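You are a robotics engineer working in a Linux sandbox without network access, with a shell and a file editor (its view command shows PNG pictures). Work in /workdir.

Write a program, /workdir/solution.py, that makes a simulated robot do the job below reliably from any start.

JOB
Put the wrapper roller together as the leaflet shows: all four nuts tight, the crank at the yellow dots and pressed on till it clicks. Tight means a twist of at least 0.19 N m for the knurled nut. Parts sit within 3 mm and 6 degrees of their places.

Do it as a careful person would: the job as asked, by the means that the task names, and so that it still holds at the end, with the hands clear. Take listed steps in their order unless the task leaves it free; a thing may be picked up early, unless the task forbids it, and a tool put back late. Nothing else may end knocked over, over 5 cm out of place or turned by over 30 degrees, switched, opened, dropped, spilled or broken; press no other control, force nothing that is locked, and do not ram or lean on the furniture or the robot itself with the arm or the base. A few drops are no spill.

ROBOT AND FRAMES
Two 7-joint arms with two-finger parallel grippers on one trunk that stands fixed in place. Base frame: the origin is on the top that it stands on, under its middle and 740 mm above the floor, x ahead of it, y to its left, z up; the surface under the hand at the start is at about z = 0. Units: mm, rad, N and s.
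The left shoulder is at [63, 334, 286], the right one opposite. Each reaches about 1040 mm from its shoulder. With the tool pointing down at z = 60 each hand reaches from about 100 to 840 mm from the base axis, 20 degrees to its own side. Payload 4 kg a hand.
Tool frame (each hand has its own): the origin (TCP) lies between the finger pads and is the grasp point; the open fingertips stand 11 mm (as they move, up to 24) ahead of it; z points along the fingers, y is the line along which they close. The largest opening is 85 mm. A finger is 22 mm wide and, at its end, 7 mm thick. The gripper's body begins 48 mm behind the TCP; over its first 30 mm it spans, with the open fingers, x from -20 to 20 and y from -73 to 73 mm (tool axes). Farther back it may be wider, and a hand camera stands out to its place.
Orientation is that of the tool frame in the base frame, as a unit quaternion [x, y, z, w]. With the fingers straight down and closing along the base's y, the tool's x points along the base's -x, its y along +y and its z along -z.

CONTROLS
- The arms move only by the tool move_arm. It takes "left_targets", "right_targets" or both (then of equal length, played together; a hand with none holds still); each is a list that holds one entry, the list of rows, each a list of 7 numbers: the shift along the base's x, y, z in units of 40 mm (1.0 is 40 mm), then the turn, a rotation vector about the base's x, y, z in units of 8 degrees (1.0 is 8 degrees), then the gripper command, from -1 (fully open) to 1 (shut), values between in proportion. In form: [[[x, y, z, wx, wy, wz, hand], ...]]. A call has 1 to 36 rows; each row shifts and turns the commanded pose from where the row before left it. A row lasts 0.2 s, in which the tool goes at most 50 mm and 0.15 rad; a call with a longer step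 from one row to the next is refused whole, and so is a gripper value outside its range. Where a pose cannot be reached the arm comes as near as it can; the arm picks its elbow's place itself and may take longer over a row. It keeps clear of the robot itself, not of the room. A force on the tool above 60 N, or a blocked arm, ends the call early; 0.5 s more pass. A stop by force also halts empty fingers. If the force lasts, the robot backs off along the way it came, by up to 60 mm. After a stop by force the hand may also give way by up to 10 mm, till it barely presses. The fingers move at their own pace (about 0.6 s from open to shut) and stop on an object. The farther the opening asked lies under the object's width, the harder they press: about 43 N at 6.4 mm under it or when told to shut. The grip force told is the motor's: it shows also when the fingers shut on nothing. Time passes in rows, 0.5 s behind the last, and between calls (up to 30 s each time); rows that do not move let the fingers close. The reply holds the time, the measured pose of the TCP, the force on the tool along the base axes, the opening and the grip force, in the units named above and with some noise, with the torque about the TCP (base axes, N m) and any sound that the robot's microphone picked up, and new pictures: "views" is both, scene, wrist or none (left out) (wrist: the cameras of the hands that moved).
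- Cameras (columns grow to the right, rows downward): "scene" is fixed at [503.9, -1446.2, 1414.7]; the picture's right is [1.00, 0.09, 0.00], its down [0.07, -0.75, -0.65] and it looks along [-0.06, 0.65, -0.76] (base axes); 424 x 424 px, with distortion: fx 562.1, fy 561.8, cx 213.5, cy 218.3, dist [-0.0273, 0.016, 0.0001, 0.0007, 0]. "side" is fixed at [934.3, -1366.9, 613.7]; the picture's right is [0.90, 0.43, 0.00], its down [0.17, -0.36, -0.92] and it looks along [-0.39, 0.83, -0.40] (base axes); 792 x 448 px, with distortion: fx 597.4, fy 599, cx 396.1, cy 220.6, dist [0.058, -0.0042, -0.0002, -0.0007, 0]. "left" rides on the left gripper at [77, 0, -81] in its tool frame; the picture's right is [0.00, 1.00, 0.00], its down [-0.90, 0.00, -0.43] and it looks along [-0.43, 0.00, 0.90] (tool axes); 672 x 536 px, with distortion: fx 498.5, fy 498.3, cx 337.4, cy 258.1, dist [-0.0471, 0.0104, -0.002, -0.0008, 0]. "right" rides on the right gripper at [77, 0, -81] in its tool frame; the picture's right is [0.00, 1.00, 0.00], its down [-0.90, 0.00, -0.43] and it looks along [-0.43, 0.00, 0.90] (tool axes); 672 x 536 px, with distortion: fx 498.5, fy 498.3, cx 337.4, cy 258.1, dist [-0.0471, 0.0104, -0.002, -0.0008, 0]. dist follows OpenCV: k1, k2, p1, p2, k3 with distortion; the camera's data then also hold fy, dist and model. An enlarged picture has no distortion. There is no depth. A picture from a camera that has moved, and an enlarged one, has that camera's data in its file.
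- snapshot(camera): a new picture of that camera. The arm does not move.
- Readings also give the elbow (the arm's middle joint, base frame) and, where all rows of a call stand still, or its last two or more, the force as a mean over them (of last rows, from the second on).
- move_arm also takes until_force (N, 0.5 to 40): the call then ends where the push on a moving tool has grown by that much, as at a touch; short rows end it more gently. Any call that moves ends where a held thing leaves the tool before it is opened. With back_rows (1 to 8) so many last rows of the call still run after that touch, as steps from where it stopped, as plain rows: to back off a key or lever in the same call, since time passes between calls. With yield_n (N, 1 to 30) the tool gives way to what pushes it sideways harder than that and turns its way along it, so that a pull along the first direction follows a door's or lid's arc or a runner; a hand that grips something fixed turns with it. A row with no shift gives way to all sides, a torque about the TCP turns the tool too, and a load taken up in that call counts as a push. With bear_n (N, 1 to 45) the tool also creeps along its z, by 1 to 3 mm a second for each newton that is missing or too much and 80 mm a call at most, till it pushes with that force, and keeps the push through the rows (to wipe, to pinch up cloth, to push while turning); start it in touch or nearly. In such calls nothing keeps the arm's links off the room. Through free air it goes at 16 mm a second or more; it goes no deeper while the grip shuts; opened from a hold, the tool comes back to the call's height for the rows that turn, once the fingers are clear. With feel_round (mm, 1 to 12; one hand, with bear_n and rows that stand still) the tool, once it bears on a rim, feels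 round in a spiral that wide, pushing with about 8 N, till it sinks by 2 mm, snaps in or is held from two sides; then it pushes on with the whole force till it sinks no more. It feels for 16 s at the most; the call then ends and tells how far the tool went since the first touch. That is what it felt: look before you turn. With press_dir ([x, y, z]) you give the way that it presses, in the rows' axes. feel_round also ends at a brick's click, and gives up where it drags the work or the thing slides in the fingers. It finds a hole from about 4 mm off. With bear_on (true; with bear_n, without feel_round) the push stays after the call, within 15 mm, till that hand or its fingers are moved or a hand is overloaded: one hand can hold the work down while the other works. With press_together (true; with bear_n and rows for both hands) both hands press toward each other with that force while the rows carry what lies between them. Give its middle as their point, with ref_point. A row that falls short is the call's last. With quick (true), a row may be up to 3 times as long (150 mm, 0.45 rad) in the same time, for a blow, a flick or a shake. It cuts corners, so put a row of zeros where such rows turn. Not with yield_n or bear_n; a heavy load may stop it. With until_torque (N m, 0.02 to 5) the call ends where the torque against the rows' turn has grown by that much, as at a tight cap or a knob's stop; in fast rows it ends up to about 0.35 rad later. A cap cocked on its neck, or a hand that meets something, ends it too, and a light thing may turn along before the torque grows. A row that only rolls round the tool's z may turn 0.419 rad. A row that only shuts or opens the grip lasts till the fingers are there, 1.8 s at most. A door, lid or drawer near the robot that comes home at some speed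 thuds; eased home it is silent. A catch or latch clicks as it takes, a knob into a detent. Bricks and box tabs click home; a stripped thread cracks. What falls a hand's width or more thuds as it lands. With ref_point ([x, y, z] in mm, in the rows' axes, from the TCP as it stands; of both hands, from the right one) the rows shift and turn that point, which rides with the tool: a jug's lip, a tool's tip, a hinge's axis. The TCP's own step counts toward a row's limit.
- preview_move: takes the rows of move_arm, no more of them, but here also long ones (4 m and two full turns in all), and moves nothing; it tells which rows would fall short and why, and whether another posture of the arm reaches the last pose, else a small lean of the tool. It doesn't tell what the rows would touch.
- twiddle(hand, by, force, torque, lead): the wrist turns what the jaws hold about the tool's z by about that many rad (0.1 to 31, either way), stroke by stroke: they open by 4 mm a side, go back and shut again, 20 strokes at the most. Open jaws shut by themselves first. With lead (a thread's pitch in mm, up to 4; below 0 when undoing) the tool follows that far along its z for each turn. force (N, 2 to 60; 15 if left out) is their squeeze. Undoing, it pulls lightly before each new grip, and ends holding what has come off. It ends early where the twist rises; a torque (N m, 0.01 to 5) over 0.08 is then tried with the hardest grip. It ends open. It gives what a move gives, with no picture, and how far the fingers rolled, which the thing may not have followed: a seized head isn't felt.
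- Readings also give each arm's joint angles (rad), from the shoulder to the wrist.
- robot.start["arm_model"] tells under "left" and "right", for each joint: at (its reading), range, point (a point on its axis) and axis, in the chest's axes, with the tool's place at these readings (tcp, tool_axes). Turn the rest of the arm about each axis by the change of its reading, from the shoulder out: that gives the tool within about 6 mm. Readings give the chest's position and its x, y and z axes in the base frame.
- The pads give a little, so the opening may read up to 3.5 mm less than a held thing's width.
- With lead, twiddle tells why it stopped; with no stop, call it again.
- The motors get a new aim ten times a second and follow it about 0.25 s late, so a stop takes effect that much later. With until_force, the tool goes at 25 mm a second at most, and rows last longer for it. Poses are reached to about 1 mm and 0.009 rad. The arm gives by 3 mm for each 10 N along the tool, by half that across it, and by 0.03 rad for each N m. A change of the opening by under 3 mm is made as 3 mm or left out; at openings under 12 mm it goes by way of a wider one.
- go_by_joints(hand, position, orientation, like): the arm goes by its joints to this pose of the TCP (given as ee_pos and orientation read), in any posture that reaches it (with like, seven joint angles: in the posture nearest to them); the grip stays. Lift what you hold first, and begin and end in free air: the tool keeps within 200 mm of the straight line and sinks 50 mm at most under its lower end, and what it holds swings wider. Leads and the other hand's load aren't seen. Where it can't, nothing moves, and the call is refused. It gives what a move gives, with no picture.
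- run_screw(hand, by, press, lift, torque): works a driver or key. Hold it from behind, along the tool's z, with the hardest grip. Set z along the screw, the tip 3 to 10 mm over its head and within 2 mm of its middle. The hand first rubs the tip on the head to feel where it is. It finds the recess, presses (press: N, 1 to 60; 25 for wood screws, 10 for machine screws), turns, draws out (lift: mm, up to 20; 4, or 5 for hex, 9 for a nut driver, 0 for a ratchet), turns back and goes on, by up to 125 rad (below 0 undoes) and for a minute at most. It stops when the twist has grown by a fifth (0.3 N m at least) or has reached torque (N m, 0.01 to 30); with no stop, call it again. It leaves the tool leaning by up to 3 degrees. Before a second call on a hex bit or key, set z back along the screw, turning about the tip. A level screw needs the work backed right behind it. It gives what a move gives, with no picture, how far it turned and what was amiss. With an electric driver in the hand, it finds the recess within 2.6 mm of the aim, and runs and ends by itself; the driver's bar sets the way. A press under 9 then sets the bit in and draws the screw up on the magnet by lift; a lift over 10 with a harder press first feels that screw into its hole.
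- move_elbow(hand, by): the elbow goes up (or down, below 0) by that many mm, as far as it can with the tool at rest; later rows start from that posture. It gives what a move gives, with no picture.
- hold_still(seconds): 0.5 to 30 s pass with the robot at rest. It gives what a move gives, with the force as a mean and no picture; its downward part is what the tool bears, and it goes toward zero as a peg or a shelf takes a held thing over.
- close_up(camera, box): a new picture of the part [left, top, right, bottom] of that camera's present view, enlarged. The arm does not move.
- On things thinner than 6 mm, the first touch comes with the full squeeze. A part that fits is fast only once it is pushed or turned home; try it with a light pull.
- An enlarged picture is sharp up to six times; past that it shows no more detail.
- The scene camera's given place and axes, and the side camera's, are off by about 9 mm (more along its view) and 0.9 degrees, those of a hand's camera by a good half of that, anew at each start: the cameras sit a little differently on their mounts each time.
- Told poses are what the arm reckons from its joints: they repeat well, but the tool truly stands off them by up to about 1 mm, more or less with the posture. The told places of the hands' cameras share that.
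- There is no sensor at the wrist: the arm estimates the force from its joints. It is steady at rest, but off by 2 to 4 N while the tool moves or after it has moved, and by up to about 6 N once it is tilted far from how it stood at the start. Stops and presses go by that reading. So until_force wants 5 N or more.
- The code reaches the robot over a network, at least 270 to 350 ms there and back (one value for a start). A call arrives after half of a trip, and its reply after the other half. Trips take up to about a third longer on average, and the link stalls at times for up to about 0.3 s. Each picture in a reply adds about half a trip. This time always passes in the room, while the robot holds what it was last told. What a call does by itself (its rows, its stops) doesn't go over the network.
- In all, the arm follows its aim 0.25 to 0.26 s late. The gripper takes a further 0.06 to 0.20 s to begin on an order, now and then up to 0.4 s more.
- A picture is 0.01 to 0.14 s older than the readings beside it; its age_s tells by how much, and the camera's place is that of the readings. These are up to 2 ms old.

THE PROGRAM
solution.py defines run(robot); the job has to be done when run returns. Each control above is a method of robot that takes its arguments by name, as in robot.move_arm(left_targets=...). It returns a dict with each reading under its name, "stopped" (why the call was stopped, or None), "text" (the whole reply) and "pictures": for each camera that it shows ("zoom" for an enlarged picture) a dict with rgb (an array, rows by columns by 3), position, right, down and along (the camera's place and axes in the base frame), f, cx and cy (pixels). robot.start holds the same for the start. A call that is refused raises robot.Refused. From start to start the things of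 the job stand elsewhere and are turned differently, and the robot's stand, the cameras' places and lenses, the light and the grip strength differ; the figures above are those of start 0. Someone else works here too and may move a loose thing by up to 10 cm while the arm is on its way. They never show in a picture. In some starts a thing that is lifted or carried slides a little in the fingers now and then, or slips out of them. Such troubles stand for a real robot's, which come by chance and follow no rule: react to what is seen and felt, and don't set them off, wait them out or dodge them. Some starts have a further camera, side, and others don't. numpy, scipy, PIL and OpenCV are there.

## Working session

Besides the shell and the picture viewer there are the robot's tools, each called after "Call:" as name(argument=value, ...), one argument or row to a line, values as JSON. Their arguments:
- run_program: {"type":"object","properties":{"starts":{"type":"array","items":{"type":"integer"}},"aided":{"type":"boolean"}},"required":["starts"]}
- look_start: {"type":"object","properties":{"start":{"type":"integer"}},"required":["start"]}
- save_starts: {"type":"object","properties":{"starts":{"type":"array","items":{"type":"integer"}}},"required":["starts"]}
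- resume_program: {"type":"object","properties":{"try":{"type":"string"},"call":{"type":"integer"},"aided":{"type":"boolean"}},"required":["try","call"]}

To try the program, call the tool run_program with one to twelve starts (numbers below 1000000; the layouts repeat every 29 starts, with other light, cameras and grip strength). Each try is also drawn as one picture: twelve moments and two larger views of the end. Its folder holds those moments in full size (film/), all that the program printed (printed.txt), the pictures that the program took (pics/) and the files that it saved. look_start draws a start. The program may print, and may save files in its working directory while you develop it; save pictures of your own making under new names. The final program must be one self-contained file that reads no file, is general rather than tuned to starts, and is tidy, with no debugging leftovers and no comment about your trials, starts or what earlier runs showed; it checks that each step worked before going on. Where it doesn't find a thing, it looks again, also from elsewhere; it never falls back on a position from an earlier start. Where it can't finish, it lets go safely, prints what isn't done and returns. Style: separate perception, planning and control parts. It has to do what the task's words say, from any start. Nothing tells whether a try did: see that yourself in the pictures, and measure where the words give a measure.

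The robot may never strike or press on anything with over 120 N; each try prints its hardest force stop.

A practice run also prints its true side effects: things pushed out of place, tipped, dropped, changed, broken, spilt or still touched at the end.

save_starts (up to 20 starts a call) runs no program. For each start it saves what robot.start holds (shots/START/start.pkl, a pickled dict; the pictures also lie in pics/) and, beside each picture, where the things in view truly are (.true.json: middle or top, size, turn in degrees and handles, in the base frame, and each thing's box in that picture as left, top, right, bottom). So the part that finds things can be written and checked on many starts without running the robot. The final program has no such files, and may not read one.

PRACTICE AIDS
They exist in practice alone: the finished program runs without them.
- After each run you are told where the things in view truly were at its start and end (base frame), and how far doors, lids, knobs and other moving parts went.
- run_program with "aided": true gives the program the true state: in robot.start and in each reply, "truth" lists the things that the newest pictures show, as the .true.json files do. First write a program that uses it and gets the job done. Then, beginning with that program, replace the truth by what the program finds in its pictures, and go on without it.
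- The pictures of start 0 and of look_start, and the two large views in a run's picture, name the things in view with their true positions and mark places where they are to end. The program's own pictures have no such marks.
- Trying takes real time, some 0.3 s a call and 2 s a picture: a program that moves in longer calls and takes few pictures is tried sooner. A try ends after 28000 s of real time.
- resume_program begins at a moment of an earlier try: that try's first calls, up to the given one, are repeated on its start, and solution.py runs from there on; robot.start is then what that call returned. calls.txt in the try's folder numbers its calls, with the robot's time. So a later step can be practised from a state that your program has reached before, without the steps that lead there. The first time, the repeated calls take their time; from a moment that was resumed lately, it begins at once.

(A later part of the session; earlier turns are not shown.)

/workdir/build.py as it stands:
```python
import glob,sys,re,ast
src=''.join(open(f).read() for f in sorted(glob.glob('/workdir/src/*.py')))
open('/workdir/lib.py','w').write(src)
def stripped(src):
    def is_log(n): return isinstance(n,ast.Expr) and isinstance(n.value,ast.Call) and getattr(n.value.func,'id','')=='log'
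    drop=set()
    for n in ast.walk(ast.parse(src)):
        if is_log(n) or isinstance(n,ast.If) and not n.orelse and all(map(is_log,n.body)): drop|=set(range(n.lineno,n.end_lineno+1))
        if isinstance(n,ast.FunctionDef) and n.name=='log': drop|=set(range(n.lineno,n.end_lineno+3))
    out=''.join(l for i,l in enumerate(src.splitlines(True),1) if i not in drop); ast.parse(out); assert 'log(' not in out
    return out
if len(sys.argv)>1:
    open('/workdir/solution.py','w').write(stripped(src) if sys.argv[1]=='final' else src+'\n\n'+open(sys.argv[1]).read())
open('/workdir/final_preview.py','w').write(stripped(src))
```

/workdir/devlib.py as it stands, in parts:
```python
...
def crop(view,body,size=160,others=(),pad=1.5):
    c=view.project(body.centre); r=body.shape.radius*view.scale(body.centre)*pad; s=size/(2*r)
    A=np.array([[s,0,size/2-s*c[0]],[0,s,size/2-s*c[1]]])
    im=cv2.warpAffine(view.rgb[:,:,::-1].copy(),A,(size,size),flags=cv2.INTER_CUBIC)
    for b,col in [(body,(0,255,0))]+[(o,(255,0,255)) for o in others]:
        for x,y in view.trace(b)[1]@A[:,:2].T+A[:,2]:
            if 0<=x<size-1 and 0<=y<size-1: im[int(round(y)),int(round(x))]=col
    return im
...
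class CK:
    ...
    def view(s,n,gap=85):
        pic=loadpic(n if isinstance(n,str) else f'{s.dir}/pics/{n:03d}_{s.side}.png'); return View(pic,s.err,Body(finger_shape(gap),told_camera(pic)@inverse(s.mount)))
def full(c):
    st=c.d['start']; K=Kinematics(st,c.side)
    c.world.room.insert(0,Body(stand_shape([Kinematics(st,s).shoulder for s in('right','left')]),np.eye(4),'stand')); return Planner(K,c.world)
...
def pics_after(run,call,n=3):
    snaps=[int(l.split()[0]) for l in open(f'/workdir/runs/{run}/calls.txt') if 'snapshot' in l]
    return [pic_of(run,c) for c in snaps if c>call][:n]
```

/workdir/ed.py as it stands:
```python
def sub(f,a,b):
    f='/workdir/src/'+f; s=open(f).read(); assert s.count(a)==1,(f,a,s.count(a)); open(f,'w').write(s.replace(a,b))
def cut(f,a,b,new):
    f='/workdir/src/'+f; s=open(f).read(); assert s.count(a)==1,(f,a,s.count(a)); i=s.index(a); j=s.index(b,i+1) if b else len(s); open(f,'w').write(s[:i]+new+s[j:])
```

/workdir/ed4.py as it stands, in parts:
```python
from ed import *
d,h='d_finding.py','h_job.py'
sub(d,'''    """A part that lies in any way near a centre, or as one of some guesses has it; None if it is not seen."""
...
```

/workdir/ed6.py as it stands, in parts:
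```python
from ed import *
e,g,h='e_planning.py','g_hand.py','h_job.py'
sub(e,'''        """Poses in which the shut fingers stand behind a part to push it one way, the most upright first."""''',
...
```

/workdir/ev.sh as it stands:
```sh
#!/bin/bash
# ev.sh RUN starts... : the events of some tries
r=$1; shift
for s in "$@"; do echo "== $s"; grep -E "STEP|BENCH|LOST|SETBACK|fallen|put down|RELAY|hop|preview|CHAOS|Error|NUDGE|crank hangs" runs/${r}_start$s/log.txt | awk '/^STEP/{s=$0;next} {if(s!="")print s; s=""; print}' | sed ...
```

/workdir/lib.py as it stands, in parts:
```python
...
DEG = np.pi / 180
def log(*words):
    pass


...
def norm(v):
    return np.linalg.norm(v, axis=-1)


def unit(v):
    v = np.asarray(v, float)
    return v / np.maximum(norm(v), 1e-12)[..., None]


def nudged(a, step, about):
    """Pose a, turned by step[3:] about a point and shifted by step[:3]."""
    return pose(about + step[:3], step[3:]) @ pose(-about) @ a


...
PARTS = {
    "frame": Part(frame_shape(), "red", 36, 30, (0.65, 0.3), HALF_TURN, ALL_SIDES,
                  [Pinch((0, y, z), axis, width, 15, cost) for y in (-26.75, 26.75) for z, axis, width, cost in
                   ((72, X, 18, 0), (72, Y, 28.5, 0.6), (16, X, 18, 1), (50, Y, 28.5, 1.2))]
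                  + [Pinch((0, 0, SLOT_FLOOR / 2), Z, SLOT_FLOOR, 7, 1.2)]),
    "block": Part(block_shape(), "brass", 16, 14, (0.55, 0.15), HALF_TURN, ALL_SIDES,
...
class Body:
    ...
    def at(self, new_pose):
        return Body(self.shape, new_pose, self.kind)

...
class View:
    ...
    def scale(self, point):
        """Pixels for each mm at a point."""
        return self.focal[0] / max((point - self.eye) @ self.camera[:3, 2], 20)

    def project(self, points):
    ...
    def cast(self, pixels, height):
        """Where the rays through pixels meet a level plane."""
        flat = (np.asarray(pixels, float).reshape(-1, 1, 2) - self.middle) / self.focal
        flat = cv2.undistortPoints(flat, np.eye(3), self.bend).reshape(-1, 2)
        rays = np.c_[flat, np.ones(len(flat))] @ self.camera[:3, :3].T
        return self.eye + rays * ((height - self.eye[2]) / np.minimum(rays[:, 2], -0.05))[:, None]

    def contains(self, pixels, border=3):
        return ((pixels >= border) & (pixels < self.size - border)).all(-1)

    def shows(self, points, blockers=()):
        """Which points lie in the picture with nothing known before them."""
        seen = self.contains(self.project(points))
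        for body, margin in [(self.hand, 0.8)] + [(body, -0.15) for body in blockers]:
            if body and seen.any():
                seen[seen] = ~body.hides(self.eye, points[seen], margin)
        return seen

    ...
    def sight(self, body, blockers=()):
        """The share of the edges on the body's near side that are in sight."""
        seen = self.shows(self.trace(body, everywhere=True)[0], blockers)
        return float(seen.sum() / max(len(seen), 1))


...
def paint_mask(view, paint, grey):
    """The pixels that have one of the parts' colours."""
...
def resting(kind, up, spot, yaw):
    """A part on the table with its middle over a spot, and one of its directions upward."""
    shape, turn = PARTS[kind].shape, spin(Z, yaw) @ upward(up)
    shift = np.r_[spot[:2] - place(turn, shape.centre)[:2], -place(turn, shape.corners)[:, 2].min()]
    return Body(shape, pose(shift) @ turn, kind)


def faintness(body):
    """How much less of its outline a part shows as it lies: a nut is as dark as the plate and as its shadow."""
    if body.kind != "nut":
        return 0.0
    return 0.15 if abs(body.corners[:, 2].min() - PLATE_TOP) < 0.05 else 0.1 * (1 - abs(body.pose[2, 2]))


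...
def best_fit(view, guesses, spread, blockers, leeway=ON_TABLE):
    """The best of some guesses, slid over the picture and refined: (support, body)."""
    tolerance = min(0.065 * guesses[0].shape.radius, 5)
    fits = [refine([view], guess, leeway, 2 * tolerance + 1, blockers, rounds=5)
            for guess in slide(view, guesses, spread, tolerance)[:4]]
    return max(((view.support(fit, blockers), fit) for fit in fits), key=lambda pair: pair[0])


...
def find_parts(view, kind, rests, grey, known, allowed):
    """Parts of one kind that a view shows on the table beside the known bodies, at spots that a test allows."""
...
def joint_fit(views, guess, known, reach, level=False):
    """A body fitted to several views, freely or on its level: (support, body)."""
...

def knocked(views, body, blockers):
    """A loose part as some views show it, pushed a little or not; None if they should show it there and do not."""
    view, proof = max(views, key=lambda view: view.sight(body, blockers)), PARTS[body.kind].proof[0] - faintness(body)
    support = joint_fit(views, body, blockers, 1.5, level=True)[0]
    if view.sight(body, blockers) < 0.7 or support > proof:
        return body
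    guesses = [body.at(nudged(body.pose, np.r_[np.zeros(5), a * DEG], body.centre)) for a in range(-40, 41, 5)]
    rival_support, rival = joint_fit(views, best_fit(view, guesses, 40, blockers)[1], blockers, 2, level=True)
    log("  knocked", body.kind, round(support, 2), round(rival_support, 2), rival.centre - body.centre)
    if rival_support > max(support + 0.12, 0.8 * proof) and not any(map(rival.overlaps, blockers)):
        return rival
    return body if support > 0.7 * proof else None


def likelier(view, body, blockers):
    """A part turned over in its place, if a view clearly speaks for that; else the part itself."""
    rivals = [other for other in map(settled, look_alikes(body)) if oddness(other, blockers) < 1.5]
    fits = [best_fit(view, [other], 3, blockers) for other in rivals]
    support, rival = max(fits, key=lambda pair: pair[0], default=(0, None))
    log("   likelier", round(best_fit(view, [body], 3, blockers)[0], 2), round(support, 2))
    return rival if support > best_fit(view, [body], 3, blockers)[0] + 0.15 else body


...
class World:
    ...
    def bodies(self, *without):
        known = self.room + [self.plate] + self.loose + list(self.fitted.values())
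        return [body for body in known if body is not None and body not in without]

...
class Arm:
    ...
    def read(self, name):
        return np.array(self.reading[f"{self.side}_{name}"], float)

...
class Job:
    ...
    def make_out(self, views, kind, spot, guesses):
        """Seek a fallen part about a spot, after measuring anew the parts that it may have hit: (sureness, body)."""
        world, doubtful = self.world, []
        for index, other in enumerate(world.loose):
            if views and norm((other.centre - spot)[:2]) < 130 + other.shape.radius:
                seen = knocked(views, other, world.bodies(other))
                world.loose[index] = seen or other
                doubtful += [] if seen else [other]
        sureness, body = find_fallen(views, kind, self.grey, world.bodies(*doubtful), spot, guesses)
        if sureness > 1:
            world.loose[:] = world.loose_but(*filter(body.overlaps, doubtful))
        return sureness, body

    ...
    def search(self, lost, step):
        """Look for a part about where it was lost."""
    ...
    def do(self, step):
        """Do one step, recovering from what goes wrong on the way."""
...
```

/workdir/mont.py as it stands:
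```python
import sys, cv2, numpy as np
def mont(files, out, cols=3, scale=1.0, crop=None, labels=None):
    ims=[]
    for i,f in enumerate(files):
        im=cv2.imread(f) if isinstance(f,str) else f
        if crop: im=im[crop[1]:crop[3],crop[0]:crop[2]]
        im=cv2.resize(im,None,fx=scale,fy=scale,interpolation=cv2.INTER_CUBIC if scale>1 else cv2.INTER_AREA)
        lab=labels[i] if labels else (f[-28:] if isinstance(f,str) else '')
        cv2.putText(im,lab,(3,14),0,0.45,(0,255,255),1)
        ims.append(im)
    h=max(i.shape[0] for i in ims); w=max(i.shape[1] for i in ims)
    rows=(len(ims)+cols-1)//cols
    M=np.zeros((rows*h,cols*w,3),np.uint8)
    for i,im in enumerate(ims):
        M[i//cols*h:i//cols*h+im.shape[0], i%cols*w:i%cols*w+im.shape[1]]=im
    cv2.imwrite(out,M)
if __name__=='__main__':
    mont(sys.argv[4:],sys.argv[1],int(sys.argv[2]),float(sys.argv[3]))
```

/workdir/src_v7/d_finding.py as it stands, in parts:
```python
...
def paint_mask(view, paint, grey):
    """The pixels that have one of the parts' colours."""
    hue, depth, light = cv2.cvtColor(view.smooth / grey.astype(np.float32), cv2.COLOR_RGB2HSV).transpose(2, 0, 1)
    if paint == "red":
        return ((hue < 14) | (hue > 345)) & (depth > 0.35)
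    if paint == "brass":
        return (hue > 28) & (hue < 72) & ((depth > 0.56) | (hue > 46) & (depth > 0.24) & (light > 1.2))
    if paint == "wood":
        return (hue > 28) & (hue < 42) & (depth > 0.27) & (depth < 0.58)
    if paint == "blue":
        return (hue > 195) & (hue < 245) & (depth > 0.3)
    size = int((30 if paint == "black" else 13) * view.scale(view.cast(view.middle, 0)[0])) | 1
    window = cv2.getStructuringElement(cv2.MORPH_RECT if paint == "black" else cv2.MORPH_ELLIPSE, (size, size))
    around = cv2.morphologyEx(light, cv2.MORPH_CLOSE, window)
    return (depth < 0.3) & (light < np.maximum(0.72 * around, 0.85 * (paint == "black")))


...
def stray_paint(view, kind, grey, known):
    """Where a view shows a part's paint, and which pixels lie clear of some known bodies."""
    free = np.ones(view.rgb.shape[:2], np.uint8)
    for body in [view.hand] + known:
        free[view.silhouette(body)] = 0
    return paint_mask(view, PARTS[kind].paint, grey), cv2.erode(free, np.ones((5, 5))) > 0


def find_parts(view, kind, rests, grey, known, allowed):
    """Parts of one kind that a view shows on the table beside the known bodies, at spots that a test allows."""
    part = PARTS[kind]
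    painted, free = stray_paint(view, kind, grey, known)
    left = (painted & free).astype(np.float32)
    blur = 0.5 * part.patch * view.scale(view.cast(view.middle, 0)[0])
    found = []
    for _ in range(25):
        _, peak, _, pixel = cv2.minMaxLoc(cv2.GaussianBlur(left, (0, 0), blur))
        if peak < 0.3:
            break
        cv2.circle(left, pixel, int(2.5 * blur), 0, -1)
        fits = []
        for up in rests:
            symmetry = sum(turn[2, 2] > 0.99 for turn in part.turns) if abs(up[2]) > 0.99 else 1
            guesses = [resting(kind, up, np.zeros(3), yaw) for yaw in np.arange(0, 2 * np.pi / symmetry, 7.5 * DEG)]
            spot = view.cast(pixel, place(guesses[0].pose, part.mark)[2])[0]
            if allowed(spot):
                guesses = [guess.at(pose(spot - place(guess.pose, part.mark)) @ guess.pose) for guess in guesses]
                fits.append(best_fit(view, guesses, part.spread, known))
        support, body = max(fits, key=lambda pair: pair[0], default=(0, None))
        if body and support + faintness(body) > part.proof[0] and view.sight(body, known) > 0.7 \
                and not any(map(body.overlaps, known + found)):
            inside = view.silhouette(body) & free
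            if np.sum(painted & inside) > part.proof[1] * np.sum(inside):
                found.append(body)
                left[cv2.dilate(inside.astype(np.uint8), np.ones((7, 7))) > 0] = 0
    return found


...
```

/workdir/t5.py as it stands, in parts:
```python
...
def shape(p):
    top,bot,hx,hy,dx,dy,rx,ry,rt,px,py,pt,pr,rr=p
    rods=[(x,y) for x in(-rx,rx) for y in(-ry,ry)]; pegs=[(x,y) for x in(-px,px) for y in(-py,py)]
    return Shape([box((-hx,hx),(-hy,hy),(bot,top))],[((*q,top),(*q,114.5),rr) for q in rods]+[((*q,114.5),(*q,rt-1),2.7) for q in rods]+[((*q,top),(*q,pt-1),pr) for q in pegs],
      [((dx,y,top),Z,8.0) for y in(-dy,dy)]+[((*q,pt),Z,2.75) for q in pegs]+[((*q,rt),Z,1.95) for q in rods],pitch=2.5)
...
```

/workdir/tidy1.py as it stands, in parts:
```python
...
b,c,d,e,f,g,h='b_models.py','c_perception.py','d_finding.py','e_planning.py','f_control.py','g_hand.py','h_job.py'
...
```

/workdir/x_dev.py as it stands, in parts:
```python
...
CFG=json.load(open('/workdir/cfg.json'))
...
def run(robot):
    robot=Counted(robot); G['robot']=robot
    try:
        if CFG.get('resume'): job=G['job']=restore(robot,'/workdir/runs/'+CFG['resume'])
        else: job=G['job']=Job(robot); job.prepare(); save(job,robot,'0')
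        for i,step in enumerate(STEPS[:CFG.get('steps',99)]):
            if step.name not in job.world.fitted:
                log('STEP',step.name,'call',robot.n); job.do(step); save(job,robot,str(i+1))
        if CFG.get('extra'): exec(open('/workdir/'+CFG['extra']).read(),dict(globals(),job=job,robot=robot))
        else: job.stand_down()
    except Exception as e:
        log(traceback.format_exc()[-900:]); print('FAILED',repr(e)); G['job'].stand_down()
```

```bash
cd /workdir; awk '/^STEP plain back nut/{f=1} /^STEP dotted back nut/{f=0} f' runs/054_start1035/log.txt | grep -vE "plate \[|guide|elbow|survey" | cut -c1-190 | head -70; awk '/^STEP dotted back nut/{f=1} f' runs/054_start1035/log.txt | grep -E "fallen|doubtful" | awk '{print $3,$4,$5,$6,$7}' | sort -rn | head -5
```

```text
STEP plain back nut call 627
LOST the nut is not where it was
== CHECKPOINT e632 call 632 t 1413.9 real 1292
  pick nut [232.01 -98.96   6.85] off [ 0.3   1.94 -0.  ] -0.0 support 0.71 lean 0
  gap 24.1 30.5 [1.4 0.1 1.3]
  load [ 0.07 -0.2   2.01 -0.05  1.45  0.  ] 0.53 24.1
  line up [ 1.63  0.67 -8.96] [-0.65  1.27 -0.19]
  load [-0.86 -0.02  0.87  0.02 -0.89 -0.  ] 0.59 24.1
  line up [0.55 0.82 1.06] [ 0.32 -0.76 -0.14]
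  load [-0.64  0.04  0.74 -0.   -0.56 -0.  ] 0.64 24.1
  line up [ 0.03 -0.05  1.01] [ 0.5  -0.44 -0.13]
  load [-0.41 -0.01  0.43  0.   -0.47 -0.  ] 0.63 24.1
  line up [0.21 0.14 0.83] [ 0.14 -0.41 -0.12]
  pushed [-0.2   0.06 -2.83] [-0.14  0.41  0.12] [ 0.3 -0.9  1.3] [ 0.11 -0.06  0.16]
  screw 16.75  [ 0.09 -0.42 28.53] 22.0
  screw 15.71  [-1.01  0.68 29.03] 21.5
  screw 8.24  [-0.21  1.28 29.73] 22.3
  screw 0.0 the grip shut on nothing [ 1.29  1.08 33.13] 0.0
LOST the nut did not get tight
== CHECKPOINT e681 call 681 t 1670.0 real 1508
  fallen nut 0.74 [ 317.48 -163.35  121.47] [-0.01 -0.01 -1.  ]
  examined [0.08 0.31 0.01] 179.25
  RELAY nut right [ 508.25 -460.69   12.39]
   likelier 0.63 0
  pick nut [ 316.93 -162.58  121.47] off [-0.55  0.78  0.  ] 0.15 support 0.62 lean 45
  gap 24.1 29.7 [-1.5  1.1  2.1]
   HEARD thud
   stopped stopped in row 23 (right hand): the held thing left the tool; the commanded pose is now the measured one
LOST the nut slipped out of the fingers
== CHECKPOINT e715 call 715 t 1760.2 real 1603
  fallen nut 0.38 [ 394.65 -349.61   26.5 ] [1. 0. 0.]
  fallen nut 0.47 [ 461.57 -277.62   26.5 ] [ 1. -0. -0.]
  fallen nut 0.42 [ 404.68 -268.02   26.5 ] [ 1. -0. -0.]
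  fallen nut 0.35 [ 359.78 -240.08  122.81] [-0.62 -0.78 -0.09]
  fallen nut 0.43 [ 376.92 -317.66   26.5 ] [ 1. -0. -0.]
  fallen nut 0.45 [ 373.61 -238.43   26.5 ] [ 1. -0.  0.]
  fallen nut 0.45 [ 374.85 -367.21   26.5 ] [ 1.  0. -0.]
  fallen nut 0.34 [ 345.41 -245.05   34.56] [ 0.58  0.79 -0.17]
  fallen nut 0.64 [ 406.4  -288.68   26.5 ] [1. 0. 0.]
  examined [  89.   -125.02  -94.96] 90.0
  pick nut [ 498.52 -562.26    6.85] off [-0.86  2.9  -0.  ] 10.0 support 0.62 lean 0
  gap 24.4 30.2 [ 0.6 -0.5  1.2]
  load [-0.38 -0.2   0.74  0.03 -0.27  0.  ] 0.76 24.4
  line up [ -1.     1.17 -10.57] [-0.14 -0.45 -0.18]
  load [-0.27  0.    0.31  0.04 -0.37 -0.  ] 0.75 24.4
  line up [ 0.84 -0.23  0.47] [-0.67  0.04  0.4 ]
  load [-0.13 -0.01  0.15  0.03 -0.12  0.  ] 0.74 24.4
  line up [ 0.04 -0.39  0.13] [-0.28 -0.07 -0.16]
   stopped stopped in row 5 (right hand): the force on the tool changed by as much as was asked; the commanded pose now lies on the row's line, as far along as the tool got
  pushed [ 0.15  0.6  -0.43] [ 0.3  -0.09  0.16] [0.8 0.4 2.1] [ 0.02 -0.19  0.32]
  screw 14.84  [-0.61  0.65 24.28] 36.0
  screw 12.57  [ 0.09  0.35 21.88] 36.8
  screw 10.91 the twist at the wrist rose to the torque asked for [-0.31  0.85 18.68] 35.7
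  confirm 0.71 [-0.16  0.37 -0.64] 2.43
== CHECKPOINT 12 call 961 t 2726.1 real 3073
STEP dotted front nut call 961
  pick nut [ 645.61 -470.09    6.85] off [ 1.2  -0.58 -0.  ] -0.0 support 0.79 lean 0
  gap 24.4 25.1 [-0.3 -0.6  1.2]
  load [-0.5  -0.16  0.56  0.01 -0.43 -0.  ] 0.83 24.4
  line up [  1.96   1.15 -10.39] [ 0.21 -0.09 -0.21]
  load [-0.33 -0.01  0.35  0.   -0.38 -0.  ] 0.86 24.4
  line up [ 0.02  0.3  -0.05] [ 0.49 -0.36  0.3 ]
  load [-0.18  0.01  0.2   0.01 -0.15 -0.  ] 0.83 24.4
  line up [ 0.14 -0.14  0.62] [ 0.04 -0.07 -0.22]
   stopped stopped in row 6 (right hand): the force on the tool changed by as much as was asked; the commanded pose now lies on the row's line, as far along as the tool got
  pushed [-0.54 -0.76 -1.12] [-0.19  0.14  0.22] [-2.3 -3.7  2.6] [ 0.1  -0.24  0.27]
  screw 17.45  [ 0.16 -0.98 24.  ] 37.1
  screw 15.71  [-0.44 -0.88 22.6 ] 36.8
  screw 4.83 the twist at the wrist rose to the torque asked for [ 0.16 -1.38 22.8 ] 36.0
  confirm 0.94 [-0.42 -0.21 -0.41] 1.38
0.55 [ 990.92 -305.31 123.46]
0.54 [ 392.2 -347.39 26.5
0.54 [ 385. -353.86 26.5
0.5 [ 387.61 -350.75 26.5
0.47 [ 458.8 -266.47 20.85]
```

```bash
cd /workdir; export OMP_NUM_THREADS=1 OPENBLAS_NUM_THREADS=1; python3 build.py; cat > t45.py <<'E'
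from devlib import *
run='054_start1035'; c=CK(f'{run}/ck_e715.pkl'); P=full(c); W=c.world
T=np.array([632,-723,12.]); ims=[]
for f in pics_after(run,715,400):
    v=c.view(f); p=v.project(T[None])
    if v.contains(p,10)[0] and (T-v.eye)@unit(T-v.eye)>0 and norm(T-v.eye)<700 and v.shows(T[None],[])[0]:
        found=find_parts(v,'nut',[up for t in PARTS['nut'].tiers for up in t[:4]],c.grey,W.bodies(),W.on_bench)
        m=paint_mask(v,'hole',c.grey); blur=0.5*4.5*v.scale(v.cast(v.middle,0)[0]); g=cv2.GaussianBlur(m.astype(np.float32),(0,0),blur); x,y=p[0].astype(int)
        best=max((best_fit(v,[resting('nut',X,T,a*DEG) for a in range(0,360,8)],7,W.bodies()) for _ in (0,)),key=lambda q:q[0])
        print(f.split('/')[-1],p[0],round(norm(T-v.eye)),[b.centre for b in found],'peak',g[max(y-25,0):y+25,max(x-25,0):x+25].max().round(2),'best',round(best[0],2),best[1].centre)
        ims.append(crop(v,best[1],200,pad=3))
mont(ims,'v/a.png',6,1)
# the flipped nut at its pick
c=CK(f'{run}/ck_e632.pkl'); P=full(c); W=c.world
for f in pics_after(run,632,3):
    v=c.view(f); up=best_fit(v,[resting('nut',Z,np.array([232,-99,0.]),0)],3,W.bodies()); dn=best_fit(v,[resting('nut',-Z,np.array([232,-99,0.]),0)],3,W.bodies()); print(f[-14:],round(up[0],2),round(dn[0],2))
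E
timeout 500 python3 t45.py; python3 build.py x_dev.py
```

```text
819_right.png [604.43 308.32] 484 [] peak 0.15 best 0.42 [ 626.25 -723.51   12.5 ]
845_right.png [570.38 190.31] 463 [] peak 0.15 best 0.53 [ 631.09 -724.37   12.5 ]
1130_right.png [631.62 220.41] 488 [] peak 0.29 best 0.57 [ 629.86 -719.23   12.5 ]
1162_right.png [356.24  12.74] 455 [] peak 0.23 best 0.61 [ 630.25 -724.05   12.5 ]
1462_right.png [355.26  15.48] 455 [] peak 0.2 best 0.58 [ 629.99 -724.08   12.5 ]
1662_right.png [554.93 524.61] 506 [] peak 0.2 best 0.34 [ 632.24 -722.5    12.5 ]
/699_right.png 1.0 0.77
/704_right.png 0.7 0.7
/715_right.png 0.01 0.01
```

View /workdir/v/a.png

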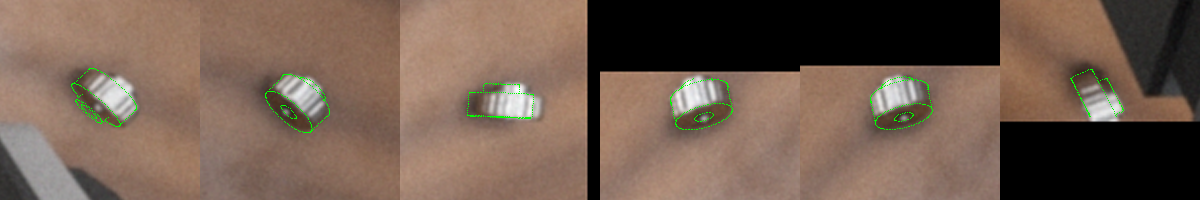

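```bash
cd /workdir; export OMP_NUM_THREADS=1 OPENBLAS_NUM_THREADS=1; cat > ed8.py <<'E'
from ed import *
cut('d_finding.py','def knocked(views, body, blockers):','def likelier','''def knocked(views, body, blockers):
    """A loose part or the cradle as some views show it, pushed or not; None if they should show it and do not."""
    is_part = body.kind in PARTS
    proof = PARTS[body.kind].proof[0] - faintness(body) if is_part else 0.45
    view = max(views, key=lambda view: view.sight(body, blockers))
    support = joint_fit(views, body, blockers, 1.5, level=True)[0]
    if view.sight(body, blockers) < (0.7 if is_part else 0.4) or support > proof:
        return body
    guesses = [body.at(nudged(body.pose, np.r_[np.zeros(5), a * DEG], body.centre)) for a in range(-40, 41, 5)]
    rival_support, rival = joint_fit(views, best_fit(view, guesses, 40, blockers)[1], blockers, 2, level=True)
    log("  knocked", body.kind, round(support, 2), round(rival_support, 2), rival.centre - body.centre)
    if rival_support > max(support + 0.12, 0.8 * proof) and not (is_part and any(map(rival.overlaps, blockers))):
        return rival
    return body if support > 0.7 * proof else None


''')
cut('h_job.py','        for index, other in enumerate(world.loose):','        sureness, body = find_fallen','''        for things in (world.room, world.loose):
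            for index, other in enumerate(things):
                near = norm((other.centre - spot)[:2]) < 130 + other.shape.radius
                if views and near and other.kind in ("cradle", *PARTS):
                    seen = knocked(views, other, world.bodies(other))
                    things[index] = seen or other
                    doubtful += [] if seen else [other]
''')
sub('h_job.py','after measuring anew the parts that it may have hit','after measuring anew what it may have hit')
E
python3 ed8.py; python3 build.py; cat > t46.py <<'E'
from devlib import *
import lib,re,os,time
lib.log=lambda *w: print('      ',*w)
for d in sorted(glob.glob('runs/054_start*')+glob.glob('runs/050_start*')):
    L=open(d+'/log.txt').read().split('\n'); run=d[5:]
    for i,l in enumerate(L):
        m=re.match(r'CHAOS (.*) \[(.*)\] call (\d+)',l)
        if not m: continue
        k=re.search(r'CHECKPOINT e(\d+)','\n'.join(L[i:i+5]))
        if not k: continue
        call=int(k.group(1)); spot=np.array(m.group(2).split(','),float)*(1,1,0)
        c=CK(f'{run}/ck_e{call}.pkl')
        if c.d['side']!='right': continue
        full(c); W=c.world; cr=next(x for x in W.bodies() if x.kind=='cradle')
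        if norm((cr.centre-spot)[:2])>130+cr.shape.radius: continue
        vs=[c.view(f) for f in pics_after(run,call)]; o=W.bodies(cr); t0=time.time()
        r=knocked(vs,cr,o)
        print(run,call,m.group(1),'sight',np.round([v.sight(cr,o) for v in vs],2),'sup',round(joint_fit(vs,cr,o,1.5,level=True)[0],2),'->',r and (r.centre-cr.centre),round(time.time()-t0,1),flush=True)
E
grep -n "^def log" -A3 lib.py; timeout 550 python3 t46.py | cut -c1-130; python3 build.py x_dev.py
```

```text
26:def log(*words):
27-    pass
28-
29-
050_start1017 943 ramp sight [0.2  0.34 0.53] sup 0.57 -> [0. 0. 0.] 0.2
         knocked cradle 0.44 0.27 [-22.59 -22.06   0.  ]
050_start1018 219 block sight [0.03 0.3  0.47] sup 0.44 -> [0. 0. 0.] 0.7
050_start1018 252 block sight [0.78 0.52 0.74] sup 0.74 -> [0. 0. 0.] 0.3
050_start1020 214 block sight [0.23 0.37 0.68] sup 0.59 -> [0. 0. 0.] 0.3
050_start1021 95 frame sight [0.29 0.37 0.4 ] sup 0.53 -> [0. 0. 0.] 0.2
050_start1021 346 drive roller sight [0.9  0.83 0.93] sup 0.66 -> [0. 0. 0.] 0.3
050_start1021 378 drive roller sight [0.72 0.69 0.65] sup 0.52 -> [0. 0. 0.] 0.3
050_start1021 558 pressure roller sight [1. 1. 1.] sup 0.59 -> [0. 0. 0.] 0.3
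050_start1023 725 nut sight [0.77 1.   0.63] sup 0.77 -> [0. 0. 0.] 0.3
050_start1023 1003 nut sight [0.5  0.39 0.58] sup 0.8 -> [0. 0. 0.] 0.2
050_start1024 211 block sight [0.37 0.4  0.6 ] sup 0.71 -> [0. 0. 0.] 0.3
050_start1024 266 block sight [0.26 0.39 0.39] sup 0.55 -> [0. 0. 0.] 0.3
050_start1025 177 block sight [0.54 0.48 0.51] sup 0.78 -> [0. 0. 0.] 0.3
050_start1025 311 block sight [0.38 0.38 0.55] sup 0.66 -> [0. 0. 0.] 0.3
050_start1026 317 block sight [0.47 0.78 0.79] sup 0.8 -> [0. 0. 0.] 0.3
050_start1027 194 drive roller sight [0.83 0.83 0.92] sup 0.46 -> [0. 0. 0.] 0.3
050_start1027 414 pressure roller sight [1. 1. 1.] sup 0.69 -> [0. 0. 0.] 0.3
050_start1027 478 bar sight [0.   0.39 0.28] sup 0.22 -> [0. 0. 0.] 0.2
050_start1028 370 block sight [0.25 0.3  0.65] sup 0.66 -> [0. 0. 0.] 0.3
054_start1030 452 drive roller sight [0.79 0.79 0.84] sup 0.47 -> [0. 0. 0.] 0.3
054_start1031 125 block sight [0.23 0.37 0.56] sup 0.64 -> [0. 0. 0.] 0.3
054_start1031 158 block sight [0.37 0.48 0.25] sup 0.6 -> [0. 0. 0.] 0.3
054_start1031 769 ramp sight [0.57 0.48 0.61] sup 0.84 -> [0. 0. 0.] 0.3
         knocked cradle 0.11 0.46 [ 5.1  14.99  0.  ]
054_start1031 801 ramp sight [0.78 0.54 0.86] sup 0.11 -> [ 5.1  14.99  0.  ] 0.7
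054_start1032 130 block sight [0.52 0.57 0.42] sup 0.6 -> [0. 0. 0.] 0.3
054_start1033 204 block sight [0.3  0.51 0.53] sup 0.58 -> [0. 0. 0.] 0.3
         knocked cradle 0.1 0.65 [10.16 14.15 -0.  ]
054_start1033 799 ramp sight [0.97 0.88 0.82] sup 0.1 -> [10.16 14.15 -0.  ] 0.8
054_start1034 121 frame sight [0.13 0.37 0.38] sup 0.44 -> [0. 0. 0.] 0.3
054_start1034 411 frame sight [0.22 0.34 0.38] sup 0.49 -> [0. 0. 0.] 0.2
054_start1034 651 drive roller sight [0.78 0.78 0.73] sup 0.47 -> [0. 0. 0.] 0.3
054_start1035 201 block sight [0.34 0.61 0.55] sup 0.66 -> [0. 0. 0.] 0.3
054_start1035 303 block sight [0.45 0.62 0.45] sup 0.79 -> [0. 0. 0.] 0.3
         knocked cradle 0.41 0.1 [-14.25 -20.88   0.  ]
054_start1035 412 block sight [0.26 0.09 0.49] sup 0.41 -> [0. 0. 0.] 0.6
054_start1036 412 bar sight [0.61 0.6  0.62] sup 0.79 -> [0. 0. 0.] 0.3
054_start1036 785 nut sight [0.65 0.54 0.83] sup 0.82 -> [0. 0. 0.] 0.3
054_start1037 179 block sight [0.01 0.07 0.  ] sup 0.01 -> [0. 0. 0.] 0.1
054_start1037 258 block sight [0.31 0.35 0.57] sup 0.55 -> [0. 0. 0.] 0.3
         knocked cradle 0.21 0.55 [23.33 15.51 -0.  ]
054_start1037 528 pressure roller sight [0.96 1.   0.8 ] sup 0.21 -> [23.33 15.51 -0.  ] 0.9
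         knocked cradle 0.32 0.32 [ 0.29  0.18 -0.  ]
054_start1038 112 frame sight [0.   0.44 0.22] sup 0.32 -> [0. 0. 0.] 0.6
054_start1038 250 frame sight [0.28 0.   0.34] sup 0.3 -> [0. 0. 0.] 0.2
054_start1040 356 pressure roller sight [1. 1. 1.] sup 0.75 -> [0. 0. 0.] 0.3
```

```bash
cd /workdir; python3 - <<'E'
import cv2,glob
from mont import mont
fs=[f'runs/054_start{s}/pics/000_scene.png' for s in range(1029,1041)]
mont([cv2.imread(f) for f in fs],'v/a.png',4,.9)
E
```

```text
(no output)
```

View /workdir/v/a.png

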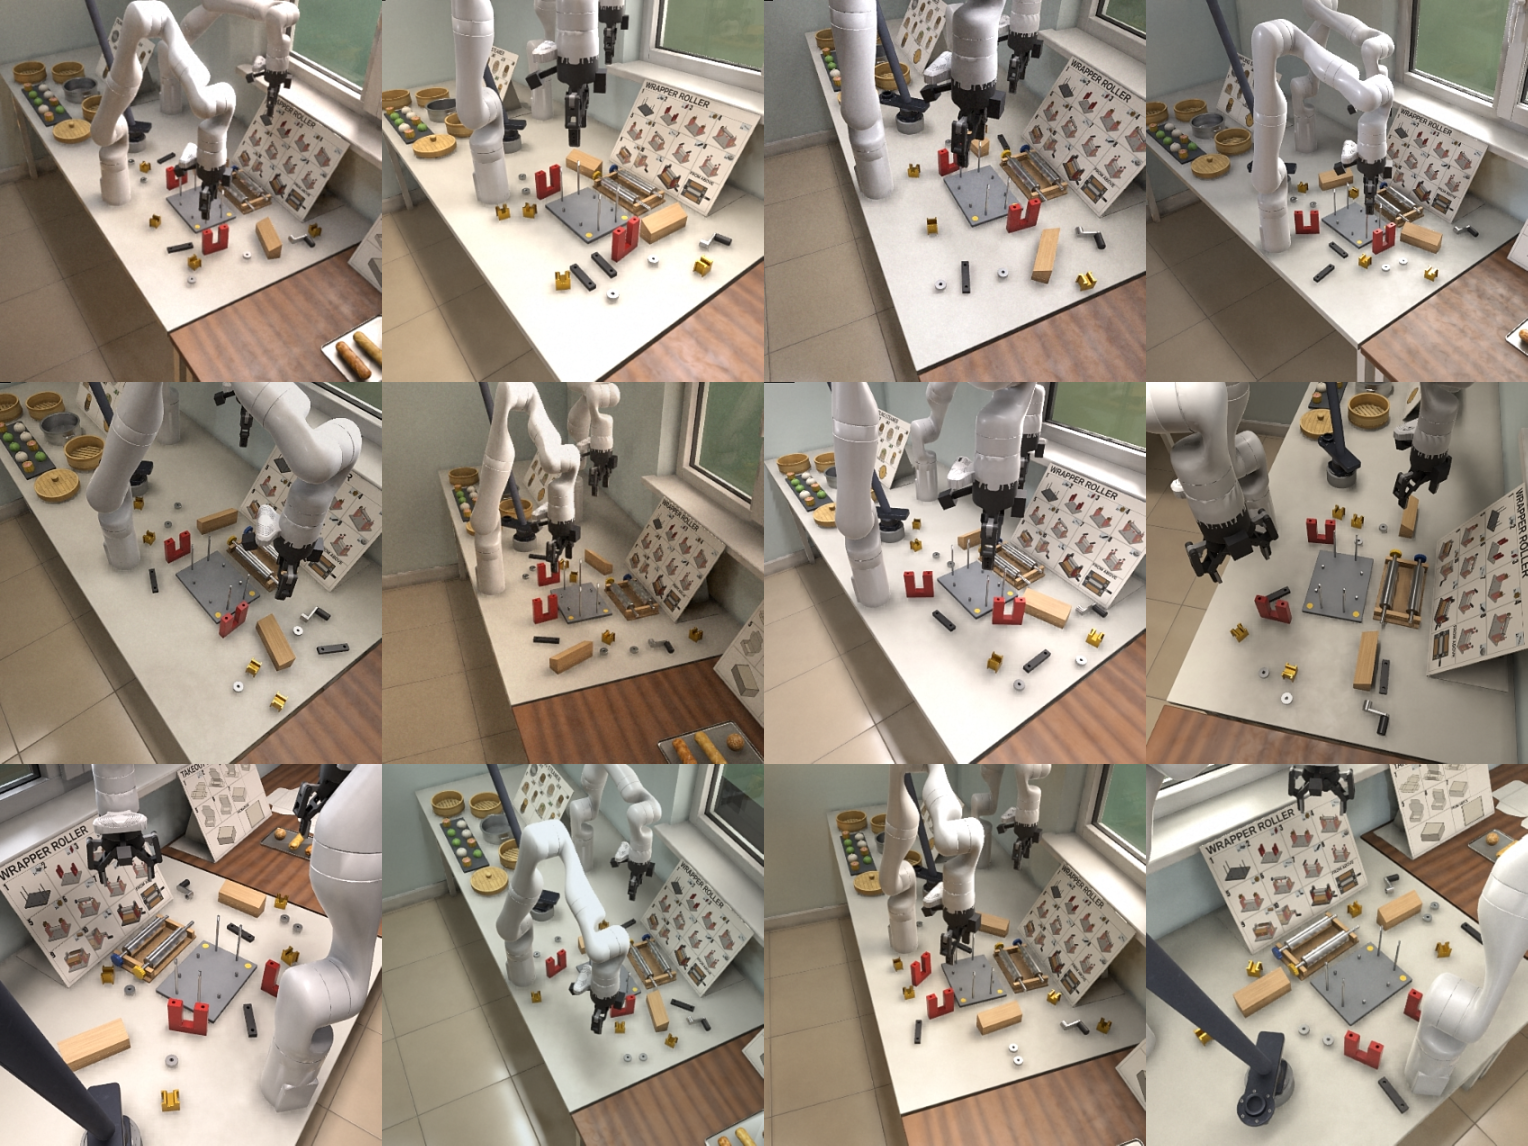

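```bash
cd /workdir; export OMP_NUM_THREADS=1 OPENBLAS_NUM_THREADS=1; cat > ed8.py <<'E'
from ed import *
sub('d_finding.py','''    size = int((30 if paint == "black" else 13) * view.scale(view.cast(view.middle, 0)[0])) | 1
    window = cv2.getStructuringElement(cv2.MORPH_RECT if paint == "black" else cv2.MORPH_ELLIPSE, (size, size))
''','''    size = int((13 if paint == "hole" else 30) * view.scale(view.cast(view.middle, 0)[0])) | 1
    window = cv2.getStructuringElement(cv2.MORPH_ELLIPSE if paint == "hole" else cv2.MORPH_RECT, (size, size))
    if paint == "steel on wood":
        return (depth < 0.15) & (cv2.morphologyEx(depth, cv2.MORPH_CLOSE, window) > 0.3)
''')
sub('d_finding.py','''    painted, free = stray_paint(view, kind, grey, known)
    left = ''','''    painted, free = stray_paint(view, kind, grey, known)
    if kind == "nut" and len(rests) > 1:
        painted |= paint_mask(view, "steel on wood", grey)
    left = ''')
E
python3 ed8.py; python3 build.py; sed -i 's/^# the flipped.*/raise SystemExit/' t45.py; timeout 500 python3 t45.py; python3 build.py x_dev.py
```

```text
819_right.png [604.43 308.32] 484 [] peak 0.15 best 0.42 [ 626.25 -723.51   12.5 ]
845_right.png [570.38 190.31] 463 [] peak 0.15 best 0.53 [ 631.09 -724.37   12.5 ]
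1130_right.png [631.62 220.41] 488 [array([ 629.78, -718.93,   12.5 ])] peak 0.29 best 0.57 [ 629.86 -719.23   12.5 ]
1162_right.png [356.24  12.74] 455 [array([ 630.3 , -724.07,   12.39])] peak 0.23 best 0.61 [ 630.25 -724.05   12.5 ]
1462_right.png [355.26  15.48] 455 [] peak 0.2 best 0.58 [ 629.99 -724.08   12.5 ]
1662_right.png [554.93 524.61] 506 [] peak 0.2 best 0.34 [ 632.24 -722.5    12.5 ]
```

```bash
cd /workdir; echo '{"from":{"1031":{"resume":"054_start1031/ck_e801.pkl","steps":16},"1035":{"resume":"054_start1035/ck_e998.pkl","steps":14},"1037":{"resume":"054_start1037/ck_e528.pkl","steps":8}}}' > cfg.json
```

```text
(no output)
```

Call:
resume_program(
  try="054_start1037",
  call=528,
)

```text
start 1037: the program ran to its end; ended at 1224 s after 121 calls; force stops 0; side effects: none; picture: runs/055_start1037/film.png
truly, at the start (base frame, mm): side frame middle [226.0, -172.0, 44.0], turned -22.0 degrees; bridge bar middle [221.0, -309.0, 6.0], turned 83.0 degrees; bearing block middle [67.0, -109.0, 17.0], turned -6.0 degrees; bearing block middle [403.0, -10.0, 17.0], turned -101.0 degrees; dough ramp middle [203.0, 23.0, 29.0], turned -73.0 degrees; side frame middle [282.0, -394.0, 44.0], turned -47.0 degrees; bridge bar middle [502.0, -365.0, 6.0], turned 125.0 degrees; bearing block middle [600.0, -514.0, 17.0], turned 148.0 degrees; bearing block middle [384.0, -460.0, 17.0], turned 116.0 degrees; dough ramp middle [620.0, -399.0, 29.0], turned -136.0 degrees; drive roller middle [463.0, -162.0, 29.0], turned 44.0 degrees; pressure roller middle [506.0, -106.0, 29.0], turned 44.0 degrees; knurled nut middle [152.0, -124.0, 7.0], turned -69.0 degrees; knurled nut middle [352.0, -57.0, 7.0], turned 89.0 degrees; knurled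 nut middle [490.0, -523.0, 7.0], turned 41.0 degrees; knurled nut middle [533.0, -501.0, 7.0], turned -89.0 degrees
truly, at the end (base frame, mm): side frame middle [297.0, -183.0, 58.0], turned -45.0 degrees; bridge bar middle [221.0, -309.0, 6.0], turned 83.0 degrees; bearing block middle [298.0, -183.0, 86.0], turned 135.0 degrees; bearing block middle [298.0, -183.0, 53.0], turned 135.0 degrees; dough ramp middle [203.0, 23.0, 29.0], turned -73.0 degrees; side frame middle [417.0, -304.0, 58.0], turned 135.0 degrees; bridge bar middle [502.0, -365.0, 6.0], turned 125.0 degrees; bearing block middle [417.0, -305.0, 86.0], turned 135.0 degrees; bearing block middle [417.0, -304.0, 53.0], turned 135.0 degrees; dough ramp middle [626.0, -400.0, 29.0], turned -130.0 degrees; drive roller middle [361.0, -247.0, 62.0], turned 44.0 degrees; pressure roller middle [356.0, -241.0, 95.0], turned -135.0 degrees; knurled nut middle [152.0, -124.0, 7.0], turned -69.0 degrees; knurled nut middle [352.0, -57.0, 7.0], turned 89.0 degrees; knurled nut middle [490.0, -523.0, 7.0], turned 41.0 degrees; knurled nut middle [532.0, -504.0, 7.0], turned -89.0 degrees
```

Call:
resume_program(
  try="054_start1031",
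  call=801,
)

```text
start 1031: the program ran to its end; ended at 2672 s after 210 calls; force stops 0; side effects: none; picture: runs/056_start1031/film.png
truly, at the start (base frame, mm): side frame middle [232.0, -173.0, 44.0], turned -37.0 degrees; bridge bar middle [344.0, 23.0, 6.0], turned 35.0 degrees; bearing block middle [251.0, 61.0, 17.0], turned -122.0 degrees; bearing block middle [132.0, -233.0, 17.0], turned 106.0 degrees; dough ramp middle [252.0, -27.0, 29.0], turned -39.0 degrees; side frame middle [495.0, -320.0, 44.0], turned -48.0 degrees; bridge bar middle [413.0, -524.0, 6.0], turned 23.0 degrees; bearing block middle [278.0, -417.0, 17.0], turned -152.0 degrees; bearing block middle [677.0, -439.0, 17.0], turned 127.0 degrees; dough ramp middle [575.0, -403.0, 29.0], turned -87.0 degrees; drive roller middle [456.0, -146.0, 29.0], turned 45.0 degrees; pressure roller middle [498.0, -89.0, 29.0], turned 45.0 degrees; knurled nut middle [172.0, -50.0, 7.0], turned 102.0 degrees; knurled nut middle [178.0, -114.0, 7.0], turned -165.0 degrees; knurled nut middle [367.0, -568.0, 7.0], turned 124.0 degrees; knurled nut middle [492.0, -483.0, 7.0], turned -152.0 degrees
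truly, at the end (base frame, mm): side frame middle [298.0, -183.0, 58.0], turned -46.0 degrees; bridge bar middle [297.0, -184.0, 108.0], turned 135.0 degrees; bearing block middle [297.0, -183.0, 52.0], turned 135.0 degrees; bearing block middle [417.0, -304.0, 85.0], turned -45.0 degrees; dough ramp middle [318.0, -282.0, 43.0], turned -45.0 degrees; side frame middle [417.0, -304.0, 58.0], turned -45.0 degrees; bridge bar middle [417.0, -304.0, 108.0], turned 135.0 degrees; bearing block middle [298.0, -183.0, 85.0], turned -45.0 degrees; bearing block middle [417.0, -304.0, 52.0], turned 135.0 degrees; dough ramp middle [396.0, -205.0, 43.0], turned 135.0 degrees; drive roller middle [362.0, -248.0, 62.0], turned 45.0 degrees; pressure roller middle [355.0, -241.0, 95.0], turned 45.0 degrees; knurled nut middle [276.0, -205.0, 121.0], turned 110.0 degrees; knurled nut middle [318.0, -163.0, 121.0], turned 100.0 degrees; knurled nut middle [396.0, -325.0, 121.0], turned 86.0 degrees; knurled nut middle [438.0, -283.0, 121.0], turned 134.0 degrees
```

```bash
cd /workdir; ./ev.sh 056 1031; grep CHECKPOINT runs/056_start1031/log.txt; python3 - <<'E'
s=open('/workdir/x_dev.py').read()
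if 'cap' not in s:
    s=s.replace("            s.n+=1\n","            s.n+=1\n            if s.n-G.get('n0',s.n)>CFG.get('cap',9999): G.pop('n0'); raise RuntimeError('step cap')\n")
    s=s.replace("log('STEP',step.name,'call',robot.n); job.do(step)","log('STEP',step.name,'call',robot.n); G['n0']=robot.n; job.do(step)")
    open('/workdir/x_dev.py','w').write(s)
E
grep -c "n0" x_dev.py; echo '{"chaos":4,"rate":0.015,"cap":420}' > cfg.json; python3 build.py x_dev.py; cp -r src src_v8
```

```text
== 1031
STEP back ramp call 801
 fallen ramp 0.19 [ 402.97 -195.12 59.14] [-0.13 -0.5 0.86]
 fallen ramp 0.18 [ 396.04 -213.28 44.46] [-0.1 0.99 -0. ]
 fallen ramp 0.19 [ 491.57 -156.81 74.17] [ 0.83 0.5 -0.24]
 fallen ramp 0.18 [ 395.95 -213.22 44.11] [-0.1 1. 0. ]
 fallen ramp 0.25 [ -9.86 -94.24 127.91] [ 0.11 -0.95 0.3 ]
 fallen ramp 0.0 None None
 fallen ramp 0.36 [ 524.73 -246.6 31.04] [-0.01 -1. -0.09]
 fallen ramp 0.94 [ 527.53 -240.26 35.24] [ 0. -0.46 0.89]
== CHECKPOINT 16 call 1007 t 2660.4 real 1764
2
```

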